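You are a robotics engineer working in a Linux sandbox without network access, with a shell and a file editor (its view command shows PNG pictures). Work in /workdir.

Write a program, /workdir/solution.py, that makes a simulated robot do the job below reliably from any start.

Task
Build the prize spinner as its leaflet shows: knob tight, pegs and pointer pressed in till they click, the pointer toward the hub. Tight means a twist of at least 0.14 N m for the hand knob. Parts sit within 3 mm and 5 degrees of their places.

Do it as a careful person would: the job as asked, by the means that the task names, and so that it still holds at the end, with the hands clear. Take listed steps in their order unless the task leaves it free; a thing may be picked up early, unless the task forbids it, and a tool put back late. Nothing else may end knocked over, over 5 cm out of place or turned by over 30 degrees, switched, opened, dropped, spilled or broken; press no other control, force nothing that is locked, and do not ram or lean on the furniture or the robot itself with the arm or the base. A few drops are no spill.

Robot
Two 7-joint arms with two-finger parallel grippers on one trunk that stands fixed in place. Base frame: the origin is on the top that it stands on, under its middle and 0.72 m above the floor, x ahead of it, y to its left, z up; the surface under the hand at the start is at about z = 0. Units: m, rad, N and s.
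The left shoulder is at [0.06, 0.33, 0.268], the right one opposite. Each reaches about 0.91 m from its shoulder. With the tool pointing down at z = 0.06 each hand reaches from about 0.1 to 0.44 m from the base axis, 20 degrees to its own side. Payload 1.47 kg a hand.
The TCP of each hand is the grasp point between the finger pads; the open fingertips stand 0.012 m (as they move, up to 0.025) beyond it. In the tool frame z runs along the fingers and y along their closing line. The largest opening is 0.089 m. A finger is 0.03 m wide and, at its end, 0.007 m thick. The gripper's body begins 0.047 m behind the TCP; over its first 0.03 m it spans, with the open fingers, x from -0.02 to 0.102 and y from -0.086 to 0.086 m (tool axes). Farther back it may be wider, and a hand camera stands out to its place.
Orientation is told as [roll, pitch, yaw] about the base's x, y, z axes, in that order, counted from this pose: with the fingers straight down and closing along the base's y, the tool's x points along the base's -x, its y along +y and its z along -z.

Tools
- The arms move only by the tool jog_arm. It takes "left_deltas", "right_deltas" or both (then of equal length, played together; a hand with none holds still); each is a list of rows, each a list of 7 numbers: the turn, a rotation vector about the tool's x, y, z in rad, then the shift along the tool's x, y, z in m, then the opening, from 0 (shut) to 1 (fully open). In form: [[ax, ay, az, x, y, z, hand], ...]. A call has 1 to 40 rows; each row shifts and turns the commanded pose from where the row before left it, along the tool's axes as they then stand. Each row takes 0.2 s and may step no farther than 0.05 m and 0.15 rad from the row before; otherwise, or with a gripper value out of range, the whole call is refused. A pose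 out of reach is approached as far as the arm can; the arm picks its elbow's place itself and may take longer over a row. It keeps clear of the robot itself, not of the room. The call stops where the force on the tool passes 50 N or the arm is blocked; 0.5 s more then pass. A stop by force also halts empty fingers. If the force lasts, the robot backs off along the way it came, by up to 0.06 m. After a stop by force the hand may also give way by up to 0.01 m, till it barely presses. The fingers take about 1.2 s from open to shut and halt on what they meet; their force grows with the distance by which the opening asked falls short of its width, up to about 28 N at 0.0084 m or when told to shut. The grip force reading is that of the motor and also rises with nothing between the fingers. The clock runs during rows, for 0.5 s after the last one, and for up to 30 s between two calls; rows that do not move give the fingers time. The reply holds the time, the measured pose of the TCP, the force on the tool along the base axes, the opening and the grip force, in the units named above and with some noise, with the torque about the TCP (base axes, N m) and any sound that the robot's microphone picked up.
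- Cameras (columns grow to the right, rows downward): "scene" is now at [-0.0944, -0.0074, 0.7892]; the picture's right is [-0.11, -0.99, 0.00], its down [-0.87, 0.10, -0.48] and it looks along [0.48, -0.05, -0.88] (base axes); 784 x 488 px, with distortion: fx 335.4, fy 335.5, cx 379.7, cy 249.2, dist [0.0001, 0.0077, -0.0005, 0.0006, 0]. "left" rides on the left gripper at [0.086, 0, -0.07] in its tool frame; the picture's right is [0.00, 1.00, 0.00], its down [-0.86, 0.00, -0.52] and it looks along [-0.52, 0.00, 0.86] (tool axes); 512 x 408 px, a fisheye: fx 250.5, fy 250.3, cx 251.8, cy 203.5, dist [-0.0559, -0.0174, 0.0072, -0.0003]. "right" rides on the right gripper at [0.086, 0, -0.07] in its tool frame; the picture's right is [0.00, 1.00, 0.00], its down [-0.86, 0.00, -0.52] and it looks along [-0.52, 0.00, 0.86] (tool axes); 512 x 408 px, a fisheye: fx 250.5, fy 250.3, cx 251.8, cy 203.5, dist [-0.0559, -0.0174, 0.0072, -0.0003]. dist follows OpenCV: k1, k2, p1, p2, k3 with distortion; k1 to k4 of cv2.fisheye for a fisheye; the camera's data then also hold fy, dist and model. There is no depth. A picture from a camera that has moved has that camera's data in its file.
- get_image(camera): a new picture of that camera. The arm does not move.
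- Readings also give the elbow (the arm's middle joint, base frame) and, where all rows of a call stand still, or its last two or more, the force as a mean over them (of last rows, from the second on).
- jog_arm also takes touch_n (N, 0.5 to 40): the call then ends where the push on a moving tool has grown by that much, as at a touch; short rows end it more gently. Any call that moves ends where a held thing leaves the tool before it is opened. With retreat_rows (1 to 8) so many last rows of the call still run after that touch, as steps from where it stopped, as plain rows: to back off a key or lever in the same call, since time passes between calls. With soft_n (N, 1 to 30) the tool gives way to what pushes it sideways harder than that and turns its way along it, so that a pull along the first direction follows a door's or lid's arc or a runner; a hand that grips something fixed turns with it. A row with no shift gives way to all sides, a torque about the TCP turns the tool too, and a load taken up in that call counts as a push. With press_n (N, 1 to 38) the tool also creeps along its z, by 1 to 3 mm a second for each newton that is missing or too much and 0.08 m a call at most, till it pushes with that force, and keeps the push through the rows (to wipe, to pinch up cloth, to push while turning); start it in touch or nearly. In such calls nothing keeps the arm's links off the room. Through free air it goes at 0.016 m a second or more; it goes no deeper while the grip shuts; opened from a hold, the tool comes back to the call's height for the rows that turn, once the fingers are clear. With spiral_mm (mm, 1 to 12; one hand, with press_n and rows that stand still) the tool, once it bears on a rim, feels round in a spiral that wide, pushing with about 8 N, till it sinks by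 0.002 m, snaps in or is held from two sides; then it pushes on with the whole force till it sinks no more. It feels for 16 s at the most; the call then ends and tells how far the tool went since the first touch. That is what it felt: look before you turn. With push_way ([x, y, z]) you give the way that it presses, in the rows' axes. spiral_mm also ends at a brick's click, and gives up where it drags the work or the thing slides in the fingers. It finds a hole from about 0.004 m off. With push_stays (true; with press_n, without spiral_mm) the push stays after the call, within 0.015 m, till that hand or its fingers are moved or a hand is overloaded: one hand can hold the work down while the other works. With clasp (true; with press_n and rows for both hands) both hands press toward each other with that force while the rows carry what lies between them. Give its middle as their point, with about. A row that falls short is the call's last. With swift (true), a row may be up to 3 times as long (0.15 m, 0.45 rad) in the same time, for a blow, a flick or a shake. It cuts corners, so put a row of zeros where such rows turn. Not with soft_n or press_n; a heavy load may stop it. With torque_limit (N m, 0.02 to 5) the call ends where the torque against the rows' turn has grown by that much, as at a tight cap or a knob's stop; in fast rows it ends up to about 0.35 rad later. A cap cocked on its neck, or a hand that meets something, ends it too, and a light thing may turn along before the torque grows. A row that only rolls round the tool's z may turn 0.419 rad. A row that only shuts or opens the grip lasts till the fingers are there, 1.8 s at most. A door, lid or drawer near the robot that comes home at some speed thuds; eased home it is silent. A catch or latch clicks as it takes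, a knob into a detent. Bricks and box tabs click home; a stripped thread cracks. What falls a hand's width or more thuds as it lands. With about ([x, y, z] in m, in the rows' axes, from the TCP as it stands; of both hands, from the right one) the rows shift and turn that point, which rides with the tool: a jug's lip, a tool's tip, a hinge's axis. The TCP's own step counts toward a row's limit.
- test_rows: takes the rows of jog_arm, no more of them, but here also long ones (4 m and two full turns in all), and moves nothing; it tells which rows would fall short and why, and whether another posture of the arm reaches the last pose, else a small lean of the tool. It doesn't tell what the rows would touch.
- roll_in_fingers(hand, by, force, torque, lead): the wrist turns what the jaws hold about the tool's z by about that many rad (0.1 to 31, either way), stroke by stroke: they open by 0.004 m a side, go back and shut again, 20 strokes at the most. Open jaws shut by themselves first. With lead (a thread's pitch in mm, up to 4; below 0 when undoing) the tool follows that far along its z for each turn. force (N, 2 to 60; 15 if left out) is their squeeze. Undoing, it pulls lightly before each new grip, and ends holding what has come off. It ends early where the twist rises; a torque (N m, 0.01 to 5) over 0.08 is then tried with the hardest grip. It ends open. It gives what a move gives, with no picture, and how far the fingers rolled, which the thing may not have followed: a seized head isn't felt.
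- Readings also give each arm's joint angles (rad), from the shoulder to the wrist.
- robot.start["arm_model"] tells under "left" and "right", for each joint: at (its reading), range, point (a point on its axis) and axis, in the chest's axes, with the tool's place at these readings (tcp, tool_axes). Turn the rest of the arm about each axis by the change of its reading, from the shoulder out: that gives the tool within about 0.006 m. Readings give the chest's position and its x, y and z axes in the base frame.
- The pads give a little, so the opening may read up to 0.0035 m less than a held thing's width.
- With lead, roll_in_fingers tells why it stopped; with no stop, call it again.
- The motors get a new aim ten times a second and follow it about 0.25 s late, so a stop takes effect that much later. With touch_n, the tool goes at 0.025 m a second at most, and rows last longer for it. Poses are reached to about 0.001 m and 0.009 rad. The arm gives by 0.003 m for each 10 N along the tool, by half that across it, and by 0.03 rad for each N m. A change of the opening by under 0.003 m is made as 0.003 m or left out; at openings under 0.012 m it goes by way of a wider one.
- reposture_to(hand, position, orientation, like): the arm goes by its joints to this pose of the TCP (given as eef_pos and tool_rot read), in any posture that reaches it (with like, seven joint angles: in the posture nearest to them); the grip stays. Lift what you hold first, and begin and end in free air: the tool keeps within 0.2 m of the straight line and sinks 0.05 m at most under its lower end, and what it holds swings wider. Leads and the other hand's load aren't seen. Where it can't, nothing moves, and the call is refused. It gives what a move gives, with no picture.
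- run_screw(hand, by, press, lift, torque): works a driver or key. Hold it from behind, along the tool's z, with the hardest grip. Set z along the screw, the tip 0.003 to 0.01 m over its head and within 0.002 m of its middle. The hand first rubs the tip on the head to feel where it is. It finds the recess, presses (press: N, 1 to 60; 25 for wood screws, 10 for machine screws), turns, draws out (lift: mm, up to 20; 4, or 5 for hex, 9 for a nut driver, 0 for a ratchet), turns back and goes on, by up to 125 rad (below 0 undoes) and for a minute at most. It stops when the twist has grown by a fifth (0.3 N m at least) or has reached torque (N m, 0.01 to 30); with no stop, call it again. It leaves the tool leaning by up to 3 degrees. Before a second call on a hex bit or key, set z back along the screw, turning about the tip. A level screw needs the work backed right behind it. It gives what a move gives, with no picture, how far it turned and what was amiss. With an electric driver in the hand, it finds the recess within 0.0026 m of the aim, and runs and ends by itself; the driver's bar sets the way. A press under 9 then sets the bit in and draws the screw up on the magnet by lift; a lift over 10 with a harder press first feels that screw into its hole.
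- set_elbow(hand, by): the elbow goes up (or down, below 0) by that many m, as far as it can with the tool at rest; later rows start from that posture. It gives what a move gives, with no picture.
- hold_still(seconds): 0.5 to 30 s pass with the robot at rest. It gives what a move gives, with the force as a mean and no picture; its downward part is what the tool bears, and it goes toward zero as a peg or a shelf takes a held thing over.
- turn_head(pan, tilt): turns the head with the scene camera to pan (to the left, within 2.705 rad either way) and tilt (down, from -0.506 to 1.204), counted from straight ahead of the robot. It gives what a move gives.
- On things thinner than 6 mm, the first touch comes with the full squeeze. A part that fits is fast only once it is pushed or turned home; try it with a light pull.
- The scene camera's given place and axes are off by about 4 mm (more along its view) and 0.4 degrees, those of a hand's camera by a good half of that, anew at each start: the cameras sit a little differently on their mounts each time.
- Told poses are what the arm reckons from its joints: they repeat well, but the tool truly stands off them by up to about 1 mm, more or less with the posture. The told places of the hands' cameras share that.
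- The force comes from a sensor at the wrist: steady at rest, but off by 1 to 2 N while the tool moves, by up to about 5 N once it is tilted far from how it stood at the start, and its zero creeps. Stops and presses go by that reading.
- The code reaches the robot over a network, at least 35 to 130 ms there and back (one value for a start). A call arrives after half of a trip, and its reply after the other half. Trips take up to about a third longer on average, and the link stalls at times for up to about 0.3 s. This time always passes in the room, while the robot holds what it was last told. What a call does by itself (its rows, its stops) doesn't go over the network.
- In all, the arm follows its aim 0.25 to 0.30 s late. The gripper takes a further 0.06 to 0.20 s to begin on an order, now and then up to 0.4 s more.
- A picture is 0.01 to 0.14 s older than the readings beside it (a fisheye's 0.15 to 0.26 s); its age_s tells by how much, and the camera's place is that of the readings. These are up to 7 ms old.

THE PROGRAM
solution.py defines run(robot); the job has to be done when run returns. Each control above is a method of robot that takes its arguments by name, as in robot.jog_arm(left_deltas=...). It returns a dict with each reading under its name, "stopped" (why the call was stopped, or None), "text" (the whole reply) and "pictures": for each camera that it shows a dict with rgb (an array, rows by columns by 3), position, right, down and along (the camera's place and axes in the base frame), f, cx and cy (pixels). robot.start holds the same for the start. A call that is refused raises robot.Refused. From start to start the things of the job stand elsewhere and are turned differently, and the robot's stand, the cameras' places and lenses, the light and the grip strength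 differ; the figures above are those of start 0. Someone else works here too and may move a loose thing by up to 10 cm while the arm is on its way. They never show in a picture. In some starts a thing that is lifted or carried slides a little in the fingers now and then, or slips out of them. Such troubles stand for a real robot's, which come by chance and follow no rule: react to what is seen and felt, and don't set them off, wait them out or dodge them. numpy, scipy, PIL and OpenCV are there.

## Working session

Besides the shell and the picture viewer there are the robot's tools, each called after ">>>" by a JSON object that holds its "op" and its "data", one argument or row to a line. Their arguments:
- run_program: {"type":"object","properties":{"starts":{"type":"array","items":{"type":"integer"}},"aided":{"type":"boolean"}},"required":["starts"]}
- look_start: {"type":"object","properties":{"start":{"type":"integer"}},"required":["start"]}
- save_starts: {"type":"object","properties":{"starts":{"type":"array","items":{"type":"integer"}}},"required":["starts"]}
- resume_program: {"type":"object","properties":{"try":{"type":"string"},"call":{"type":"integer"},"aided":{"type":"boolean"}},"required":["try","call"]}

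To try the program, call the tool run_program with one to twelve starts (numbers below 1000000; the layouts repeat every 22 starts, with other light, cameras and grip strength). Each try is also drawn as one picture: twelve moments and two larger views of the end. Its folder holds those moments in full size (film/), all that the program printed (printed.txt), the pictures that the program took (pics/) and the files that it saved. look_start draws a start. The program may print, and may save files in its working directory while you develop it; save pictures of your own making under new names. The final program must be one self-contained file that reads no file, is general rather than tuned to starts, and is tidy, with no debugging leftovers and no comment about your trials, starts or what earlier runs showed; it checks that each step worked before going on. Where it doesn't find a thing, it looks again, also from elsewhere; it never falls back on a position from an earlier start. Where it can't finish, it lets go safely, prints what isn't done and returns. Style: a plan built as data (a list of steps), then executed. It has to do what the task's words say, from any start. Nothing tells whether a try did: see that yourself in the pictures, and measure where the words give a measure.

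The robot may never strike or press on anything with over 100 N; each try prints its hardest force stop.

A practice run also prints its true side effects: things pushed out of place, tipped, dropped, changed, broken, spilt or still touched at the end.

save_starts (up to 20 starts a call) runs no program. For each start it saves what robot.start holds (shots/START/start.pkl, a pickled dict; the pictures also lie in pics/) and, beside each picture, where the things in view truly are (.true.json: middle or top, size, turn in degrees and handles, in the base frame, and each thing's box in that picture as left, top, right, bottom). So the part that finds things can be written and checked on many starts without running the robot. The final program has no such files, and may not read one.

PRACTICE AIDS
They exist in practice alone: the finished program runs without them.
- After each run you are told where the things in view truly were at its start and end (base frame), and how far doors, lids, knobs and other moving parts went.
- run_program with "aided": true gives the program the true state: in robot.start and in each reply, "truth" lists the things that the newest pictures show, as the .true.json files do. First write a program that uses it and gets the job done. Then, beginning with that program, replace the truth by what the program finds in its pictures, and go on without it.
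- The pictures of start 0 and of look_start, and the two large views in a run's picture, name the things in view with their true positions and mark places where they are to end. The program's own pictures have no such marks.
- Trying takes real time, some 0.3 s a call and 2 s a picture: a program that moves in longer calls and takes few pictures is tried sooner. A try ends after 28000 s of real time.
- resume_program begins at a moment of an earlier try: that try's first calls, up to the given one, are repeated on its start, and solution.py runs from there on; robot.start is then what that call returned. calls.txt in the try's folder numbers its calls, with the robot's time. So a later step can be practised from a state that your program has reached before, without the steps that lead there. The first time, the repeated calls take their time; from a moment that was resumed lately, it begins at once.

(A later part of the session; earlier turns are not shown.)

View /workdir/v/a.png

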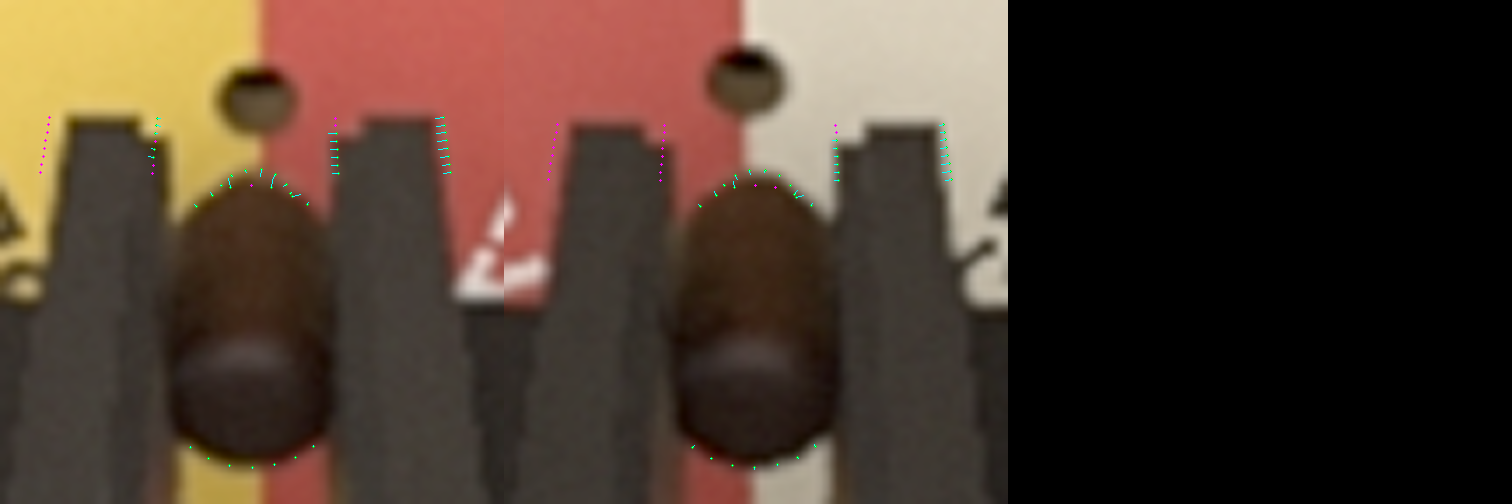

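```bash
cd /workdir; ls; wc -l src/*.py dev/*.py; cat src/a_geometry.py src/b_seeing.py
```

```text
dev
pics
runs
shots
solution.py
src
start0
tab.py
v
  184 src/a_geometry.py
  144 src/b_seeing.py
  191 src/c_kit.py
  181 src/d_hands.py
  427 src/e_work.py
   52 src/f_plan.py
   78 dev/core0.py
   28 dev/core1.py
   48 dev/dbg.py
   60 dev/fit0.py
   47 dev/geo.py
   26 dev/kin.py
   52 dev/lib0.py
   55 dev/lib1.py
   14 dev/m1.py
    9 dev/m2.py
   32 dev/meas.py
   10 dev/mont.py
   30 dev/off.py
   14 dev/sum.py
   28 dev/t1.py
   21 dev/t2.py
   29 dev/t3.py
   12 dev/t4.py
   28 dev/t5.py
    7 dev/up.py
   14 dev/x1.py
   26 dev/x2.py
 1847 total
"""Builds the prize spinner with two arms, guided by the hand cameras.

The steps are listed in PLAN at the end of the file.  Units: m, rad, N, s.
"""
import math
import time
from dataclasses import dataclass, field
from functools import cached_property

import cv2
import numpy as np
from scipy.ndimage import gaussian_filter1d
from scipy.optimize import least_squares
from scipy.spatial.transform import Rotation

MM = 0.001
X, Y, UP = np.eye(3)
TOOL_DOWN = np.diag([-1.0, 1.0, -1.0])


class Trouble(Exception):
    """A step cannot be carried on."""


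# ------------------------------------------------------------------ geometry

def turn(vector):
    return Rotation.from_rotvec(vector).as_matrix()


def turn_vector(matrix):
    return Rotation.from_matrix(matrix).as_rotvec()


def unit(vector):
    return vector / (np.linalg.norm(vector, axis=-1, keepdims=True) + 1e-12)


def level(vector):
    return vector * [1, 1, 0]


def heading(angle):
    return np.array([math.cos(angle), math.sin(angle), 0.0])


def bearing(vector):
    return math.atan2(vector[1], vector[0])


def wrap(angle, period=2 * math.pi):
    return (angle + period / 2) % period - period / 2


def swing(a, b):
    """The shortest turn from direction a to direction b."""
    axis = np.cross(a, b)
    return turn(unit(axis) * math.atan2(np.linalg.norm(axis), np.dot(a, b)))


def downward(yaw, lean=0.0):
    """Tool axes with the fingers down; lean tips them about their closing line."""
    return turn(UP * yaw) @ turn(Y * lean) @ TOOL_DOWN


@dataclass
class Pose:
    at: np.ndarray
    axes: np.ndarray = field(default_factory=lambda: np.eye(3))

    def __matmul__(self, other):
        return Pose(self.place(other.at), self.axes @ other.axes)

    def place(self, points):
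        return points @ self.axes.T + self.at

    def inverse(self):
        return Pose(-self.at @ self.axes, self.axes.T)

    def shifted(self, by):
        return Pose(self.at + by, self.axes)

    def spun(self, angle):
        """Turned about the plumb line through its origin."""
        return Pose(self.at, turn(UP * angle) @ self.axes)

    def nudged(self, change):
        """Shifted by change[:3] and turned by change[3:] along its own axes."""
        return self @ Pose(change[:3], turn(change[3:]))

    @property
    def yaw(self):
        return bearing((swing(self.axes[:, 2], UP) @ self.axes)[:, 0])

    @property
    def tilt(self):
        return math.acos(np.clip(self.axes[2, 2], -1, 1))


def tool_yaw(tool):
    return Pose(tool.at, tool.axes @ TOOL_DOWN).yaw


# -------------------------------------------------------------------- shapes

def circle(radius, count=24, middle=(0, 0)):
    """A polygon whose sides touch the circle."""
    angles = np.arange(count) * 2 * math.pi / count
    return np.c_[np.cos(angles), np.sin(angles)] * radius / math.cos(math.pi / count) + middle


def rectangle(x0, x1, y0, y1):
    return np.array([[x0, y0], [x1, y0], [x1, y1], [x0, y1]], float)


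def trace(corners, z, spacing=3.0, closed=True):
    """Points and tangents (rows of six) along a level polygon given in mm."""
    corners = np.c_[corners, np.full(len(corners), z)]
    ends = np.roll(corners, -1, 0) if closed else corners[1:]
    rows = []
    for a, b in zip(corners, ends):
        count = max(1, round(np.linalg.norm(b - a) / spacing))
        rows += [np.r_[(a + (b - a) * (i + 0.5) / count) * MM, unit(b - a)] for i in range(count)]
    return np.array(rows)


class Prism:
    """An upright convex solid; its corners (anticlockwise) and heights are in mm."""

    def __init__(self, corners, low, high, spacing=3.0, domed=False):
        self.top, self.bottom = trace(corners, high, spacing), trace(corners, low, spacing)
        self.domed = domed
        self.corners = np.c_[corners, np.zeros(len(corners))] * MM
        self.sides = unit(np.cross(np.roll(self.corners, -1, 0) - self.corners, UP))
        self.normals = np.r_[self.sides, [UP, -UP]]
        self.limits = np.r_[(self.sides * self.corners).sum(1), high * MM, -low * MM]
        count = max(1, round((high - low) / spacing))
        self.heights = (low + (high - low) * (np.arange(count) + 0.5) / count) * MM

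    def edges(self, eye):
        """Its rims, and the upright edges that bound it as seen from eye."""
        facing = ((eye - self.corners) * self.sides).sum(1) > 0
        uprights = [np.r_[corner + UP * z, UP]
                    for corner in self.corners[facing != np.roll(facing, 1)] for z in self.heights]
        top = self.top
        if self.domed:
            top = top[((eye - top[:, :3]) * np.cross(top[:, 3:], UP)).sum(1) < 0]
        return np.r_[top, self.bottom, np.reshape(uprights, (-1, 6))]

    def hides(self, points, eye, margin):
        outside = points @ self.normals.T - self.limits - margin
        rate = (eye - points) @ self.normals.T + 1e-12
        crossing = -outside / rate
        enters = np.where(rate < 0, crossing, 0).max(1)
        leaves = np.where(rate > 0, crossing, 1).min(1)
        return np.maximum(enters, 0) < np.minimum(leaves, 1)


class Shape:
    """Solids, and marks (rims of holes, printed lines) on their upper faces."""

    def __init__(self, solids, marks=(), plain=()):
        self.solids = list(solids) + list(plain)
        self.outlined = solids
        self.marks = np.concatenate([np.zeros((0, 6)), *marks])

    def hides(self, points, eye, margin):
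        hidden = np.zeros(len(points), bool)
        for solid in self.solids:
            hidden |= solid.hides(points, eye, margin)
        return hidden

    def edges(self, eye):
        """Points and tangents of the edges that show from eye, in its own axes."""
        edges = np.concatenate([self.marks] + [solid.edges(eye) for solid in self.outlined])
        return edges[~self.hides(edges[:, :3], eye, -0.15 * MM)]


def finger_shape(width):
    half = width / MM / 2
    sections = ((half + 0.8, half + 9, -20, 25), (half + 0.8, half + 14, -20, 8), (half + 1, half + 38, -60, -17))
    return Shape([Prism(rectangle(-15, 15, *sorted((side * inner, side * outer))), low, high, 100)
                  for side in (-1, 1) for inner, outer, low, high in sections])


# -------------------------------------------------------------------- seeing

def told_pose(picture):
    u, _, vt = np.linalg.svd(np.array([picture["right"], picture["down"], picture["along"]]).T)
    return Pose(np.array(picture["position"], float), u @ vt)


class View:
    """One picture of a hand's fisheye camera, with the hand's own fingers as a blind spot."""

    LAST_ROW = 335
    WIDEST_ANGLE = 0.98

    def __init__(self, picture, tool, width, mount):
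        self.image = picture["rgb"].astype(np.float32)
        self.focal = np.array([picture["f"], picture["fy"]])
        self.centre = np.array([picture["cx"], picture["cy"]])
        self.distortion = np.r_[picture["dist"][:4][::-1], 1]
        self.told = told_pose(picture)
        self.camera = self.told.nudged(mount)
        self.tool = tool
        self.blinds = [(finger_shape(width), tool)]

    @cached_property
    def board_colour(self):
        """The colour of the tan board, against which other colours are judged."""
        pixels = self.image[:self.LAST_ROW:4, ::4].reshape(-1, 3) + 1
        green, blue = pixels[:, 1:].T / pixels[:, 0]
        tan = pixels[(green > 0.72) & (green < 1.03) & (blue > 0.36) & (blue < 0.72) & (pixels[:, 0] > 70)]
        if len(tan) < 50:
            return np.array([200.0, 170.0, 115.0])
        return np.median(tan[tan[:, 1] >= np.percentile(tan[:, 1], 40)], axis=0)

    def project(self, points, camera=None):
        camera = camera or self.camera
        local = (points - camera.at) @ camera.axes
        across = np.hypot(local[..., 0], local[..., 1]) + 1e-12
        angle = np.arctan2(across, local[..., 2])
        spread = angle * np.polyval(self.distortion, np.minimum(angle, 1.3) ** 2) / across
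        return local[..., :2] * spread[..., None] * self.focal + self.centre

    def frames(self, points):
        pixels = self.project(points)
        ahead = unit(points - self.camera.at) @ self.camera.axes[:, 2]
        return ((ahead > math.cos(self.WIDEST_ANGLE)) & (pixels > 5).all(-1)
                & (pixels < [self.image.shape[1] - 6, self.LAST_ROW]).all(-1))

    def shows(self, points, blinds=()):
        shown = self.frames(points)
        for shape, pose in [*self.blinds, *blinds]:
            back = pose.inverse()
            shown &= ~shape.hides(back.place(points), back.place(self.camera.at), 0.8 * MM)
        return shown

    def sample(self, pixels):
        pixels = pixels.astype(np.float32)
        return cv2.remap(self.image, pixels[..., 0], pixels[..., 1], cv2.INTER_CUBIC)

    def match(self, shape, pose, reach, blinds=()):
        """Pairs the shape's visible edges with picture edges up to reach pixels away."""
        edges = shape.edges(pose.inverse().place(self.camera.at))
        edges = edges[self.shows(pose.place(edges[:, :3]), blinds)]
        if not len(edges):
            return Matches(self, np.zeros((0, 3)), *np.zeros((2, 0, 2)), np.zeros(0))
        pixels = self.project(pose.place(edges[:, :3]))
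        along = unit(self.project(pose.place(edges[:, :3] + 0.1 * MM * edges[:, 3:])) - pixels)
        across = along[:, ::-1] * [1, -1]
        steps = np.arange(-reach - 2, reach + 2.01, 0.25)
        line = pixels[:, None] + steps[:, None] * across[:, None]
        profile = sum(self.sample(line + side * along[:, None]) for side in (-0.8, 0, 0.8)) / 3
        slope = 4 * np.linalg.norm(gaussian_filter1d(profile, 2.5, axis=1, order=1), axis=2)
        before, peak, after = slope[:, :-2], slope[:, 1:-1], slope[:, 2:]
        steps = steps[1:-1]
        is_peak = (peak >= before) & (peak > after) & (abs(steps) <= reach)
        merit = is_peak * peak * np.exp(-0.5 * (steps / (0.7 * reach)) ** 2)
        best = np.arange(len(edges)), merit.argmax(1)
        bend = np.minimum(before[best] - 2 * peak[best] + after[best], -1e-6)
        offset = steps[best[1]] + 0.25 * np.clip(0.5 * (before[best] - after[best]) / bend, -1, 1)
        contrast = is_peak[best] * peak[best] / (4 + 0.06 * profile.mean((1, 2)))
        return Matches(self, edges[:, :3], pixels + offset[:, None] * across, across, np.clip(contrast, 0, 1) ** 2)


@dataclass
class Matches:
    view: View
    points: np.ndarray
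    pixels: np.ndarray
    across: np.ndarray
    weights: np.ndarray

    def misses(self, pose, camera=None):
        return ((self.view.project(pose.place(self.points), camera) - self.pixels) * self.across).sum(1)


@dataclass
class Sighting:
    pose: Pose
    support: float      # share of the visible edges that the picture confirms
    count: int          # number of visible edge points


def solve(misses, weights, change, spread, scale):
    """Improves change by robust least squares; its parts are expected to lie within spread."""
    spread = np.asarray(spread, float)
    free = np.flatnonzero(spread)
    change = change.copy()
    for _ in range(3):
        now = misses(change)
        slopes = np.array([misses(change + 1e-6 * np.eye(len(spread))[i]) - now for i in free]).T / 1e-6
        trust = weights / (scale ** 2 + now ** 2)
        normal = slopes.T @ (slopes * trust[:, None]) + np.diag(spread[free] ** -2)
        change[free] -= np.linalg.solve(normal, slopes.T @ (trust * now) + change[free] / spread[free] ** 2)
    return change


def fit(views, shape, guess, spread, reach=5, blinds=()):
    """Moves the shape from guess until its edges lie on those in the views."""
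    def misses(change):
        return np.concatenate([matches.misses(guess.nudged(change)) for matches in found])

    change = np.zeros(6)
    for limit in [r for r in (12, 8, 5, 3, 2) if r <= reach] + [1.5, 1.5]:
        found = [view.match(shape, guess.nudged(change), limit, blinds) for view in views]
        weights = np.concatenate([matches.weights for matches in found])
        if len(weights) < 6:
            return Sighting(guess, 0.0, len(weights))
        change = solve(misses, weights, change, spread, limit / 4)
    support = np.mean((abs(misses(change)) < 0.9) * np.sqrt(weights))
    return Sighting(guess.nudged(change), float(support), len(weights))


def calibrate(views, shape, guess):
    """Finds how the camera really sits on its mount, from views of one thing that lies still."""
    def misses(change):
        return np.concatenate([m.misses(guess.nudged(change[:6]), m.view.told.nudged(change[6:])) for m in found])

    found = [view.match(shape, fit([view], shape, guess, FREE, 8).pose, 1.5) for view in views]
    weights = np.concatenate([matches.weights for matches in found])
    change = np.zeros(12)
    for scale in (3, 1, 0.5, 0.4):
        change = solve(misses, weights, change, FREE + [1 * MM] * 3 + [0.002] * 3, scale)
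    return change[6:], guess.nudged(change[:6]), float(np.median(abs(misses(change))))
```

```bash
cd /workdir; cat src/c_kit.py
```

```text
# ------------------------------------------------------------------- the kit

TABLE, BOARD, RACK, RAILS, DECK = 0.0, 0.012, 0.014, 0.020, 0.036     # heights that things stand at

SLIDE = [5 * MM, 5 * MM, 0, 0, 0, 0]
SLIDE_AND_TURN = [5 * MM, 5 * MM, 0, 0, 0, 0.1]
ON_BOARD = [5 * MM, 5 * MM, 1 * MM, 0.003, 0.003, 0.1]
FREE = [10 * MM] * 3 + [0.05] * 3


@dataclass
class Part:
    """A piece of the kit.  Its origin lies on its axis, at its lower end."""
    name: str
    shape: Shape
    face: Prism             # the solid whose top face is searched for
    swatches: tuple         # (points, colour range) pairs that tell it from other things
    rests: tuple            # heights at which it may stand, the usual one first
    clarity: float          # the least support for a sighting
    width: float = 0.0      # between the pads
    grip_height: float = 0.0    # of the fingertips over its lower end
    bored: bool = False
    turns: tuple = (0.0,)   # the turns that are searched
    cell: float = 1 * MM        # the step of the search

    @property
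    def height(self):
        return max(solid.top[0, 2] for solid in self.shape.solids)

    @property
    def round(self):
        return len(self.turns) == 1 and self.cell <= MM


def swatch(corners, z, brightness, red, blue):
    """A colour relative to the board: ranges of brightness, log red/green and log blue/green."""
    return trace(corners, z, 100)[:, :3], np.array([brightness, red, blue])


def ring(name, radius, height, grip_height, rests, *colour):
    body = Prism(circle(radius), 0, height)
    shape = Shape([body], [trace(circle(4.1, 12), height)])
    face = swatch(circle(0.7 * radius, 12), height, *colour)
    return Part(name, shape, body, (face,), rests, 0.65, 2 * radius * MM, grip_height * MM, bored=True)


SECTOR = math.pi / 4
HOLES = np.array([0.080 * heading((k + 0.5) * SECTOR) + 0.009 * UP for k in range(8)])
SOCKET = np.array([0.113, 0.0, 0.0])


def make_wheel():
    disc, hub = Prism(circle(95, 72), 0, 9, 8), Prism(circle(17.8), 9, 26.6)
    marks = [trace(circle(4.25, 12), 26.6)]
    for hole in HOLES[:, :2] / MM:
        marks.append(trace(circle(3.5, 10, hole), 9))
        marks += [trace(np.outer(span, unit(hole)), 9, 4, False) for span in ((42, 74), (86, 92))]
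    teal, red = ((0.4, 1.2), (-1.5, -0.45), (0.1, 0.7)), ((0.35, 1.2), (0.35, 1.3), (-0.1, 0.6))
    spots = np.array([heading(a)[:2] * r for a in (-0.25, 0.25, math.pi - 0.25, math.pi + 0.25) for r in (62, 88)])
    swatches = tuple((np.c_[points, np.full(len(points), 9)] * MM, np.array(colour))
                     for points, colour in ((spots, teal), (spots[:, ::-1], red)))
    return Part("wheel", Shape([hub], marks, [disc]), disc, swatches, (BOARD,), 0.65, 0.035, 0.012, cell=2.5 * MM)


def make_plinth():
    slab = Prism(rectangle(-90, 140, -90, 90), -22, 0, 8)
    shape = Shape([slab, Prism(circle(3.85, 12), 0, 54.8)], [trace(rectangle(107.7, 118.3, -5.3, 5.3), 0, 1.5)])
    wood = swatch(circle(70, 12, (25, 0)), 0, (0.25, 0.8), (-0.15, 0.3), (0.05, 0.45))
    return Part("plinth", shape, slab, (wood,), (DECK,), 0.62, turns=np.radians(np.arange(-88, 90, 2)), cell=2.5 * MM)


def make_pointer():
    corners = np.array([[-24.6, 0], [-4.2, -10.9], [11.8, -7.9], [11.8, 7.9], [-4.2, 10.9]])
    head = Prism(corners, 52.5, 64, 2)
    shape = Shape([head, Prism(rectangle(-7.8, 7.8, -7.8, 7.8), 12.5, 52.5), Prism(rectangle(-5, 5, -5, 5), 0, 12.5, 2)])
    red = swatch(0.5 * corners, 64, (0.25, 1.1), (0.45, 1.8), (0, 0.6))
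    return Part("pointer", shape, head, (red,), (RACK,), 0.6, 0.022, 0.0465, turns=np.radians(np.arange(-180, 180, 10)))


def make_peg():
    body = Prism(circle(5.8), 8, 27.4, 1.5, domed=True)
    wood = swatch(circle(2.5, 6), 28.5, (0.12, 0.95), (-0.2, 0.5), (-0.3, 0.45))
    return Part("peg", Shape([body, Prism(circle(3.1, 16), 0, 8, 1.5)]), body, (wood,), (RACK,), 0.88, 0.0116, 0.013, cell=0.7 * MM)


def make_knob():
    body = Prism(circle(15.2), 10.6, 20.5)
    grey = [swatch(circle(r, 12), 20.5, (0.1, 0.75), (-0.35, 0.05), (0.15, 0.55)) for r in (2, 10)]
    return Part("knob", Shape([body], plain=[Prism(circle(8.5), 0, 10.6)]), body, tuple(grey), (BOARD, TABLE), 0.6, 0.031, 0.009)


PLINTH, WHEEL, POINTER, PEG, KNOB = make_plinth(), make_wheel(), make_pointer(), make_peg(), make_knob()
COLLAR = ring("collar", 14.9, 14, 5, (BOARD, TABLE), (1.0, 2.4), (-0.35, 0), (0.15, 0.55))
BEARING = ring("bearing", 11.6, 9, 2, (BOARD, TABLE), (0.55, 2.2), (-0.35, 0), (0.15, 0.55))
WASHER = ring("washer", 12.7, 4, 0, (RAILS, BOARD, TABLE), (0.25, 1.7), (-0.35, 0.35), (-1.5, 0.1))
RACK_SHAPE = Shape([Prism(circle(40), -20, 6.5)])


# ------------------------------------------------------------------- finding

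def colours(view, points):
    """Brightness, log red/green and log blue/green at the points, relative to the board."""
    rgb = (view.sample(view.project(points)[None])[0].clip(0) + 2) / view.board_colour
    return np.c_[rgb.mean(1), np.log(rgb[:, [0, 2]] / rgb[:, [1]])]


def has_colours(view, part, pose, blinds=()):
    for points, limits in part.swatches:
        points = pose.place(points)
        points = points[view.shows(points, blinds)]
        if len(points) < 2:
            return False
        seen = colours(view, points)
        if np.mean(((seen >= limits[:, 0]) & (seen <= limits[:, 1])).all(1)) < 0.7:
            return False
    if part.bored:
        bore = colours(view, pose.place(trace(circle(1.5, 4), part.face.top[0, 2] / MM)[:, :3]))
        return bore[:, 0].min() < 0.55 * np.percentile(seen[:, 0], 20) or np.median(bore[:, 2]) > seen[:, 2].max() + 0.3
    return True


def outline_places(view, part, rest, middle, reach, count):
    """Poses within reach of middle at which the picture's edges best follow the part's top face."""
    outline = part.face.top
    margin = math.ceil(np.linalg.norm(outline[:, :2], axis=1).max() / part.cell) + 1
    half = math.ceil(reach / part.cell) + margin
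    offsets = np.arange(-half, half + 1) * part.cell
    grid = np.dstack([*np.meshgrid(middle[0] + offsets, middle[1] + offsets), np.full([len(offsets)] * 2, rest)])
    lifted = grid + UP * outline[0, 2]
    plan = cv2.GaussianBlur(view.sample(view.project(lifted)), (0, 0), 0.8)
    slope = cv2.Sobel(plan, cv2.CV_32F, 1, 0, scale=1 / 8) + 1j * cv2.Sobel(plan, cv2.CV_32F, 0, 1, scale=1 / 8)
    floor = (2 + 0.02 * plan.mean(2)) ** 2
    grain = view.frames(lifted) * (slope ** 2).sum(2) / ((abs(slope) ** 2).sum(2) + floor)
    grain = np.dstack([grain.real, grain.imag]).astype(np.float32)
    scores = []
    for angle in part.turns:
        points, along = outline[:, :3] @ turn(UP * angle).T, outline[:, 3:] @ turn(UP * angle).T
        across = -(along[:, 0] + 1j * along[:, 1]) ** 2
        stencil = np.zeros((2 * margin + 1, 2 * margin + 1, 2), np.float32)
        columns, rows = (np.round(points[:, :2] / part.cell).astype(int) + margin).T
        np.add.at(stencil, (rows, columns), np.c_[across.real, across.imag] / len(points))
        scores.append(cv2.matchTemplate(grain, stencil, cv2.TM_CCORR))
    best, which = np.max(scores, axis=0), np.argmax(scores, axis=0)
    rows, columns = np.nonzero((best == cv2.dilate(best, np.ones((7, 7)))) & (best > 0.15))
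    return [Pose(grid[rows[i] + margin, columns[i] + margin], turn(UP * part.turns[which[rows[i], columns[i]]]))
            for i in np.argsort(-best[rows, columns])[:count]]


def stand(pose):
    """The rack that hides the foot of a part standing in it."""
    return [(RACK_SHAPE, pose)] if abs(pose.at[2] - RACK) < MM else []


def settle_wheel(view, guess, spread, blinds=()):
    """Fits the wheel in the turn, nearest to that of guess, at which its colours come right."""
    sightings = [fit([view], WHEEL.shape, guess.nudged(np.r_[0, 0, 0, UP * angle]), spread, 5, blinds)
                 for angle in np.radians([0, -15, 15, -7, 7, 22])]
    best = max(sightings, key=lambda sighting: sighting.support)
    for sectors in (0, 1, -1, 2):
        pose = best.pose.nudged(np.r_[0, 0, 0, UP * sectors * SECTOR])
        if has_colours(view, WHEEL, pose, blinds):
            return Sighting(pose, best.support, best.count)
    return Sighting(guess, 0.0, 0)


def find(view, part, middle, reach, blinds=(), rests=None):
    """Every such part that stands within reach of middle, the clearest first."""
    clarity = part.clarity - 0.15 * (reach < 0.03)
    spread = ON_BOARD if part.cell > MM else SLIDE_AND_TURN if len(part.turns) > 1 else SLIDE

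    def merit(sighting):
        return sighting.support + 0.12 * (abs(sighting.pose.at[2] - part.rests[0]) < MM)

    def direction(sighting):
        return unit(sighting.pose.at + UP * part.face.top[0, 2] - view.camera.at)

    found = []
    for rest in rests or part.rests:
        for pose in outline_places(view, part, rest, middle, reach, 60 if part.cell <= MM else 4):
            if part is WHEEL:
                found.append(settle_wheel(view, pose, spread, blinds))
            elif has_colours(view, part, pose, blinds):
                found += [fit([view], part.shape, pose, spread, pixels, [*blinds, *stand(pose)]) for pixels in (3, 5)]
    distinct = []
    for sighting in sorted(found, key=merit, reverse=True):
        if (sighting.support > clarity and sighting.count >= 15 and has_colours(view, part, sighting.pose, blinds)
                and all(np.linalg.norm(direction(sighting) - direction(other)) > 0.05 for other in distinct)):
            distinct.append(sighting)
    return distinct
```

```bash
cd /workdir; cat src/d_hands.py src/f_plan.py
```

```text
# --------------------------------------------------------------------- hands

FULL_WIDTH = 0.0888
FINGERTIP = 0.0247      # how far the fingertips stand beyond the TCP
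CLEAR_HEIGHT = 0.135    # all that stands on the board is lower than this
SIDEWAYS_GIVE = 0.3     # a loaded arm yields outward by this share of what it yields upward


@dataclass
class Load:
    part: Part
    hold: Pose          # the part in the tool's axes
    taken_at: Pose      # the tool where it took the part


class Hand:
    """One arm.  It keeps track of the pose that was commanded, as rows build on that."""

    def __init__(self, robot, side):
        self.robot, self.side = robot, side
        self.sign = 1 if side == "left" else -1
        self.shoulder = np.array([0.06, 0.33 * self.sign, 0.268])
        self.mount = np.zeros(6)
        self.camera_places = []     # the tool in the camera's axes, as told with each picture
        self.load = None
        self.read(robot.start)
        self.opening = self.width
        self.aim = self.tool

    def read(self, reply):
        side = self.side
        rotation = Rotation.from_euler("xyz", reply[side + "_tool_rot"]).as_matrix()
        self.tool = Pose(np.array(reply[side + "_eef_pos"]), rotation @ TOOL_DOWN)
        self.force = np.array(reply[side + "_ft_force"])
        self.torque = np.array(reply[side + "_wrist_torque"])
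        self.width = reply[side + "_width"]
        self.joints = reply[side + "_joint angles"]
        self.stopped = reply["stopped"]
        self.clicked = any(line.startswith("heard:") and ("snap" in line or "click" in line)
                           for line in reply["text"].splitlines())

    @property
    def carried(self):
        """Where the held part is."""
        return self.tool @ self.load.hold

    def outward(self, point):
        return bearing(point - self.shoulder)

    def twist(self, pose, near=math.pi):
        """How far the wrist is wound at this pose; it reaches from about 0.3 to 5.9."""
        return near + wrap(tool_yaw(pose) - self.outward(pose.at) - near)

    def path(self, goal, step):
        """Poses on a straight line to goal, turning the way that the wrist can go."""
        start = self.aim
        twist_from = self.twist(start, math.pi + self.sign * self.joints[6])
        small = np.linalg.norm(turn_vector(start.axes.T @ goal.axes)) < 0.2
        twist_to = self.twist(goal, twist_from if small else math.pi)
        lean_from, lean_to = (turn_vector(swing(-UP, pose.axes[:, 2])) for pose in (start, goal))
        count = max(1, math.ceil(np.linalg.norm(goal.at - start.at) / step))
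        while True:
            poses = []
            for share in np.linspace(0, 1, count + 1):
                at = start.at + share * (goal.at - start.at)
                yaw = self.outward(at) + twist_from + share * (twist_to - twist_from)
                poses.append(Pose(at, turn(lean_from + share * (lean_to - lean_from)) @ downward(yaw)))
            if all(np.linalg.norm(turn_vector(a.axes.T @ b.axes)) < 0.145 for a, b in zip(poses, poses[1:])):
                return poses[1:]
            count += 1

    def jog(self, poses, **options):
        """Runs through the poses, one a row."""
        rows, before = [], self.aim
        for pose in poses:
            step = before.inverse() @ pose
            rows.append([*map(float, np.r_[turn_vector(step.axes), step.at]), min(1.0, self.opening / FULL_WIDTH)])
            before = pose
        for first in range(0, len(rows), 40):
            self.read(self.robot.jog_arm(**{self.side + "_deltas": rows[first:first + 40]}, **options))
            if self.stopped:
                break
        self.aim = self.tool if self.stopped or "press_n" in options else poses[-1]
        if self.load and self.opening == 0 and self.width < self.load.part.width / 2:
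            part, self.load = self.load.part, None
            raise Trouble(f"the {part.name} slipped out of the fingers")

    def move(self, goal, step=0.04):
        """Goes to goal through free air and makes sure that it got there."""
        for _ in range(3):
            self.jog(self.path(goal, step))
            if self.stopped:
                raise Trouble(f"the {self.side} arm was stopped: {self.stopped}")
            error = self.tool.at - goal.at
            error_turn = turn_vector(self.tool.axes @ goal.axes.T)
            if np.linalg.norm(error) < 1.8 * MM and np.linalg.norm(error_turn) < 0.015:
                self.aim = Pose(goal.at + 0.25 * error, turn(0.25 * error_turn) @ goal.axes)
                return
            print("   resync", self.side, error / MM, error_turn)  #dbg
            self.aim = self.tool
        raise Trouble(f"the {self.side} hand cannot reach {np.round(goal.at, 3)}")

    def feel_to(self, goal, newtons):
        """Goes slowly toward goal; tells whether it got there without meeting that force."""
        self.jog(self.path(goal, 0.004), touch_n=newtons)
        return not self.stopped

    def rise(self):
        """Goes straight up until the fingers and their load clear everything."""
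        lowest = min(self.aim.at[2] - FINGERTIP, self.carried.at[2] if self.load else math.inf)
        if lowest < CLEAR_HEIGHT - 0.005:
            self.move(self.aim.shifted(UP * (CLEAR_HEIGHT - lowest)), 0.025)

    def travel(self, goal, opening=None):
        """Goes up, across and down to goal."""
        turning = np.linalg.norm(turn_vector(self.aim.axes.T @ goal.axes)) > 0.3
        if turning or np.linalg.norm(level(goal.at - self.aim.at)) > 0.012:
            self.rise()
            self.opening = self.opening if opening is None else opening
            hang = max(FINGERTIP, self.tool.at[2] - self.carried.at[2] if self.load else 0)
            if goal.at[2] < CLEAR_HEIGHT + hang - 0.005:
                self.move(Pose(level(goal.at) + UP * (CLEAR_HEIGHT + hang), goal.axes))
        self.opening = self.opening if opening is None else opening
        self.move(goal, 0.03)

    def settle(self, goal, tolerance):
        """Brings the held part's origin to goal more finely than the joints' steps do at one go."""
        self.move(Pose(goal.at, goal.axes) @ self.load.hold.inverse(), 0.01)
        for attempt in range(12):
            error = self.carried.at - goal.at
            print("     settle", error / MM)  #dbg
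            if np.linalg.norm(level(error)) < tolerance * (1 + attempt / 12) and abs(error[2]) < 0.6 * MM:
                break
            self.jog([self.aim.shifted(-0.6 * error)])

    def push(self, anchor, line, idle):
        """Presses down step by step, keeping the tool's point anchor on the plumb line through line.

        Yields that point's height and the force beyond idle that the hand has taken up.
        """
        stiff, force = 0.0, 0.0
        while True:
            step = (1.0 if force < 5 else 1.4) * MM
            before = self.tool.place(anchor)
            give = SIDEWAYS_GIVE * stiff * step * heading(self.outward(line))
            self.jog([self.aim.shifted(0.6 * level(line - before) - give - UP * step)])
            if self.stopped:
                raise Trouble(f"the {self.side} arm was stopped: {self.stopped}")
            height = self.tool.place(anchor)[2]
            force = self.force[2] - idle
            stiff = np.clip(1 - (before[2] - height) / step, 0, 1) * (force > 1.5)
            print("     push z %.2f F %.1f side %s f %s" % (height / MM, force, np.round((self.tool.place(anchor) - line)[:2] / MM, 2), self.force[:2]))  #dbg
            yield height, force

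    def ease(self, up=0.0):
        """Takes the load off the arm by asking for the pose that it has."""
        self.jog([self.tool.shifted(UP * up)])

    def grip(self, opening):
        self.opening = opening
        self.jog([self.aim])

    def release(self, margin=0.012):
        part, self.load = self.load.part, None
        self.grip(part.width + margin)

    def roll(self, **options):
        self.read(self.robot.roll_in_fingers(hand=self.side, **options))
        self.aim, self.opening = self.tool, self.width

    def look(self):
        """A picture at rest.  The camera's pose is told more finely than the tool's, so the view goes by that."""
        time.sleep(0.45)
        picture = self.robot.get_image(camera=self.side)["pictures"][self.side]
        camera = told_pose(picture)
        self.camera_places.append(camera.inverse() @ self.tool)
        tool = Pose(np.mean([place.at for place in self.camera_places], axis=0),
                    Rotation.from_matrix([place.axes for place in self.camera_places]).mean().as_matrix())
        return View(picture, camera @ tool, self.width, self.mount)


# ------------------------------------------------------------------ the plan

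@dataclass
class Step:
    name: str
    side: str
    skill: object
    parts: tuple = ()
    attempts: int = 5


PLAN = [
    Step("set up the left camera", "left", Workshop.prepare_left),
    Step("find the plinth", "left", Workshop.find_plinth),
    Step("put the collar on the axle", "left", Workshop.thread, (COLLAR,)),
    Step("put the bearing on the axle", "left", Workshop.thread, (BEARING,)),
    Step("put the wheel on the axle", "left", Workshop.thread, (WHEEL,)),
    Step("set up the right camera", "right", Workshop.prepare_right),
    Step("put the washer on the axle", "right", Workshop.thread, (WASHER,)),
    Step("screw the knob tight", "right", Workshop.screw_on, (KNOB,)),
    *[Step(f"press in peg {number}", "right", Workshop.fit_peg, (PEG,), 8) for number in range(1, 9)],
    Step("press in the pointer", "right", Workshop.fit_pointer, (POINTER,)),
    Step("clear the hands away", "right", Workshop.clear_away),
]


def carry_out(step, shop, robot):
    for _ in range(step.attempts):
        try:
            step.skill(shop, shop.hands[step.side], *step.parts)
            return True
        except (Trouble, robot.Refused) as trouble:
            print(f"{step.name}: {trouble}")
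    return False


def run(robot):
    robot = Spy(robot)  #dbg
    shop = Workshop(robot)
    first = load_state(shop)  #dbg
    for number, step in enumerate(PLAN):
        if number < first: continue  #dbg
        dump_state(shop, number, robot)  #dbg
        if number >= STOP: return  #dbg
        print("== %s (call %d, look %d, t %.0f)" % (step.name, robot.calls, robot.n, robot.last["t"]))  #dbg
        if not carry_out(step, shop, robot):
            shop.put_back(shop.hands[step.side])
            print("Not done: " + "; ".join(left.name for left in PLAN[number:]))
            return
    print("The spinner is built.")
```

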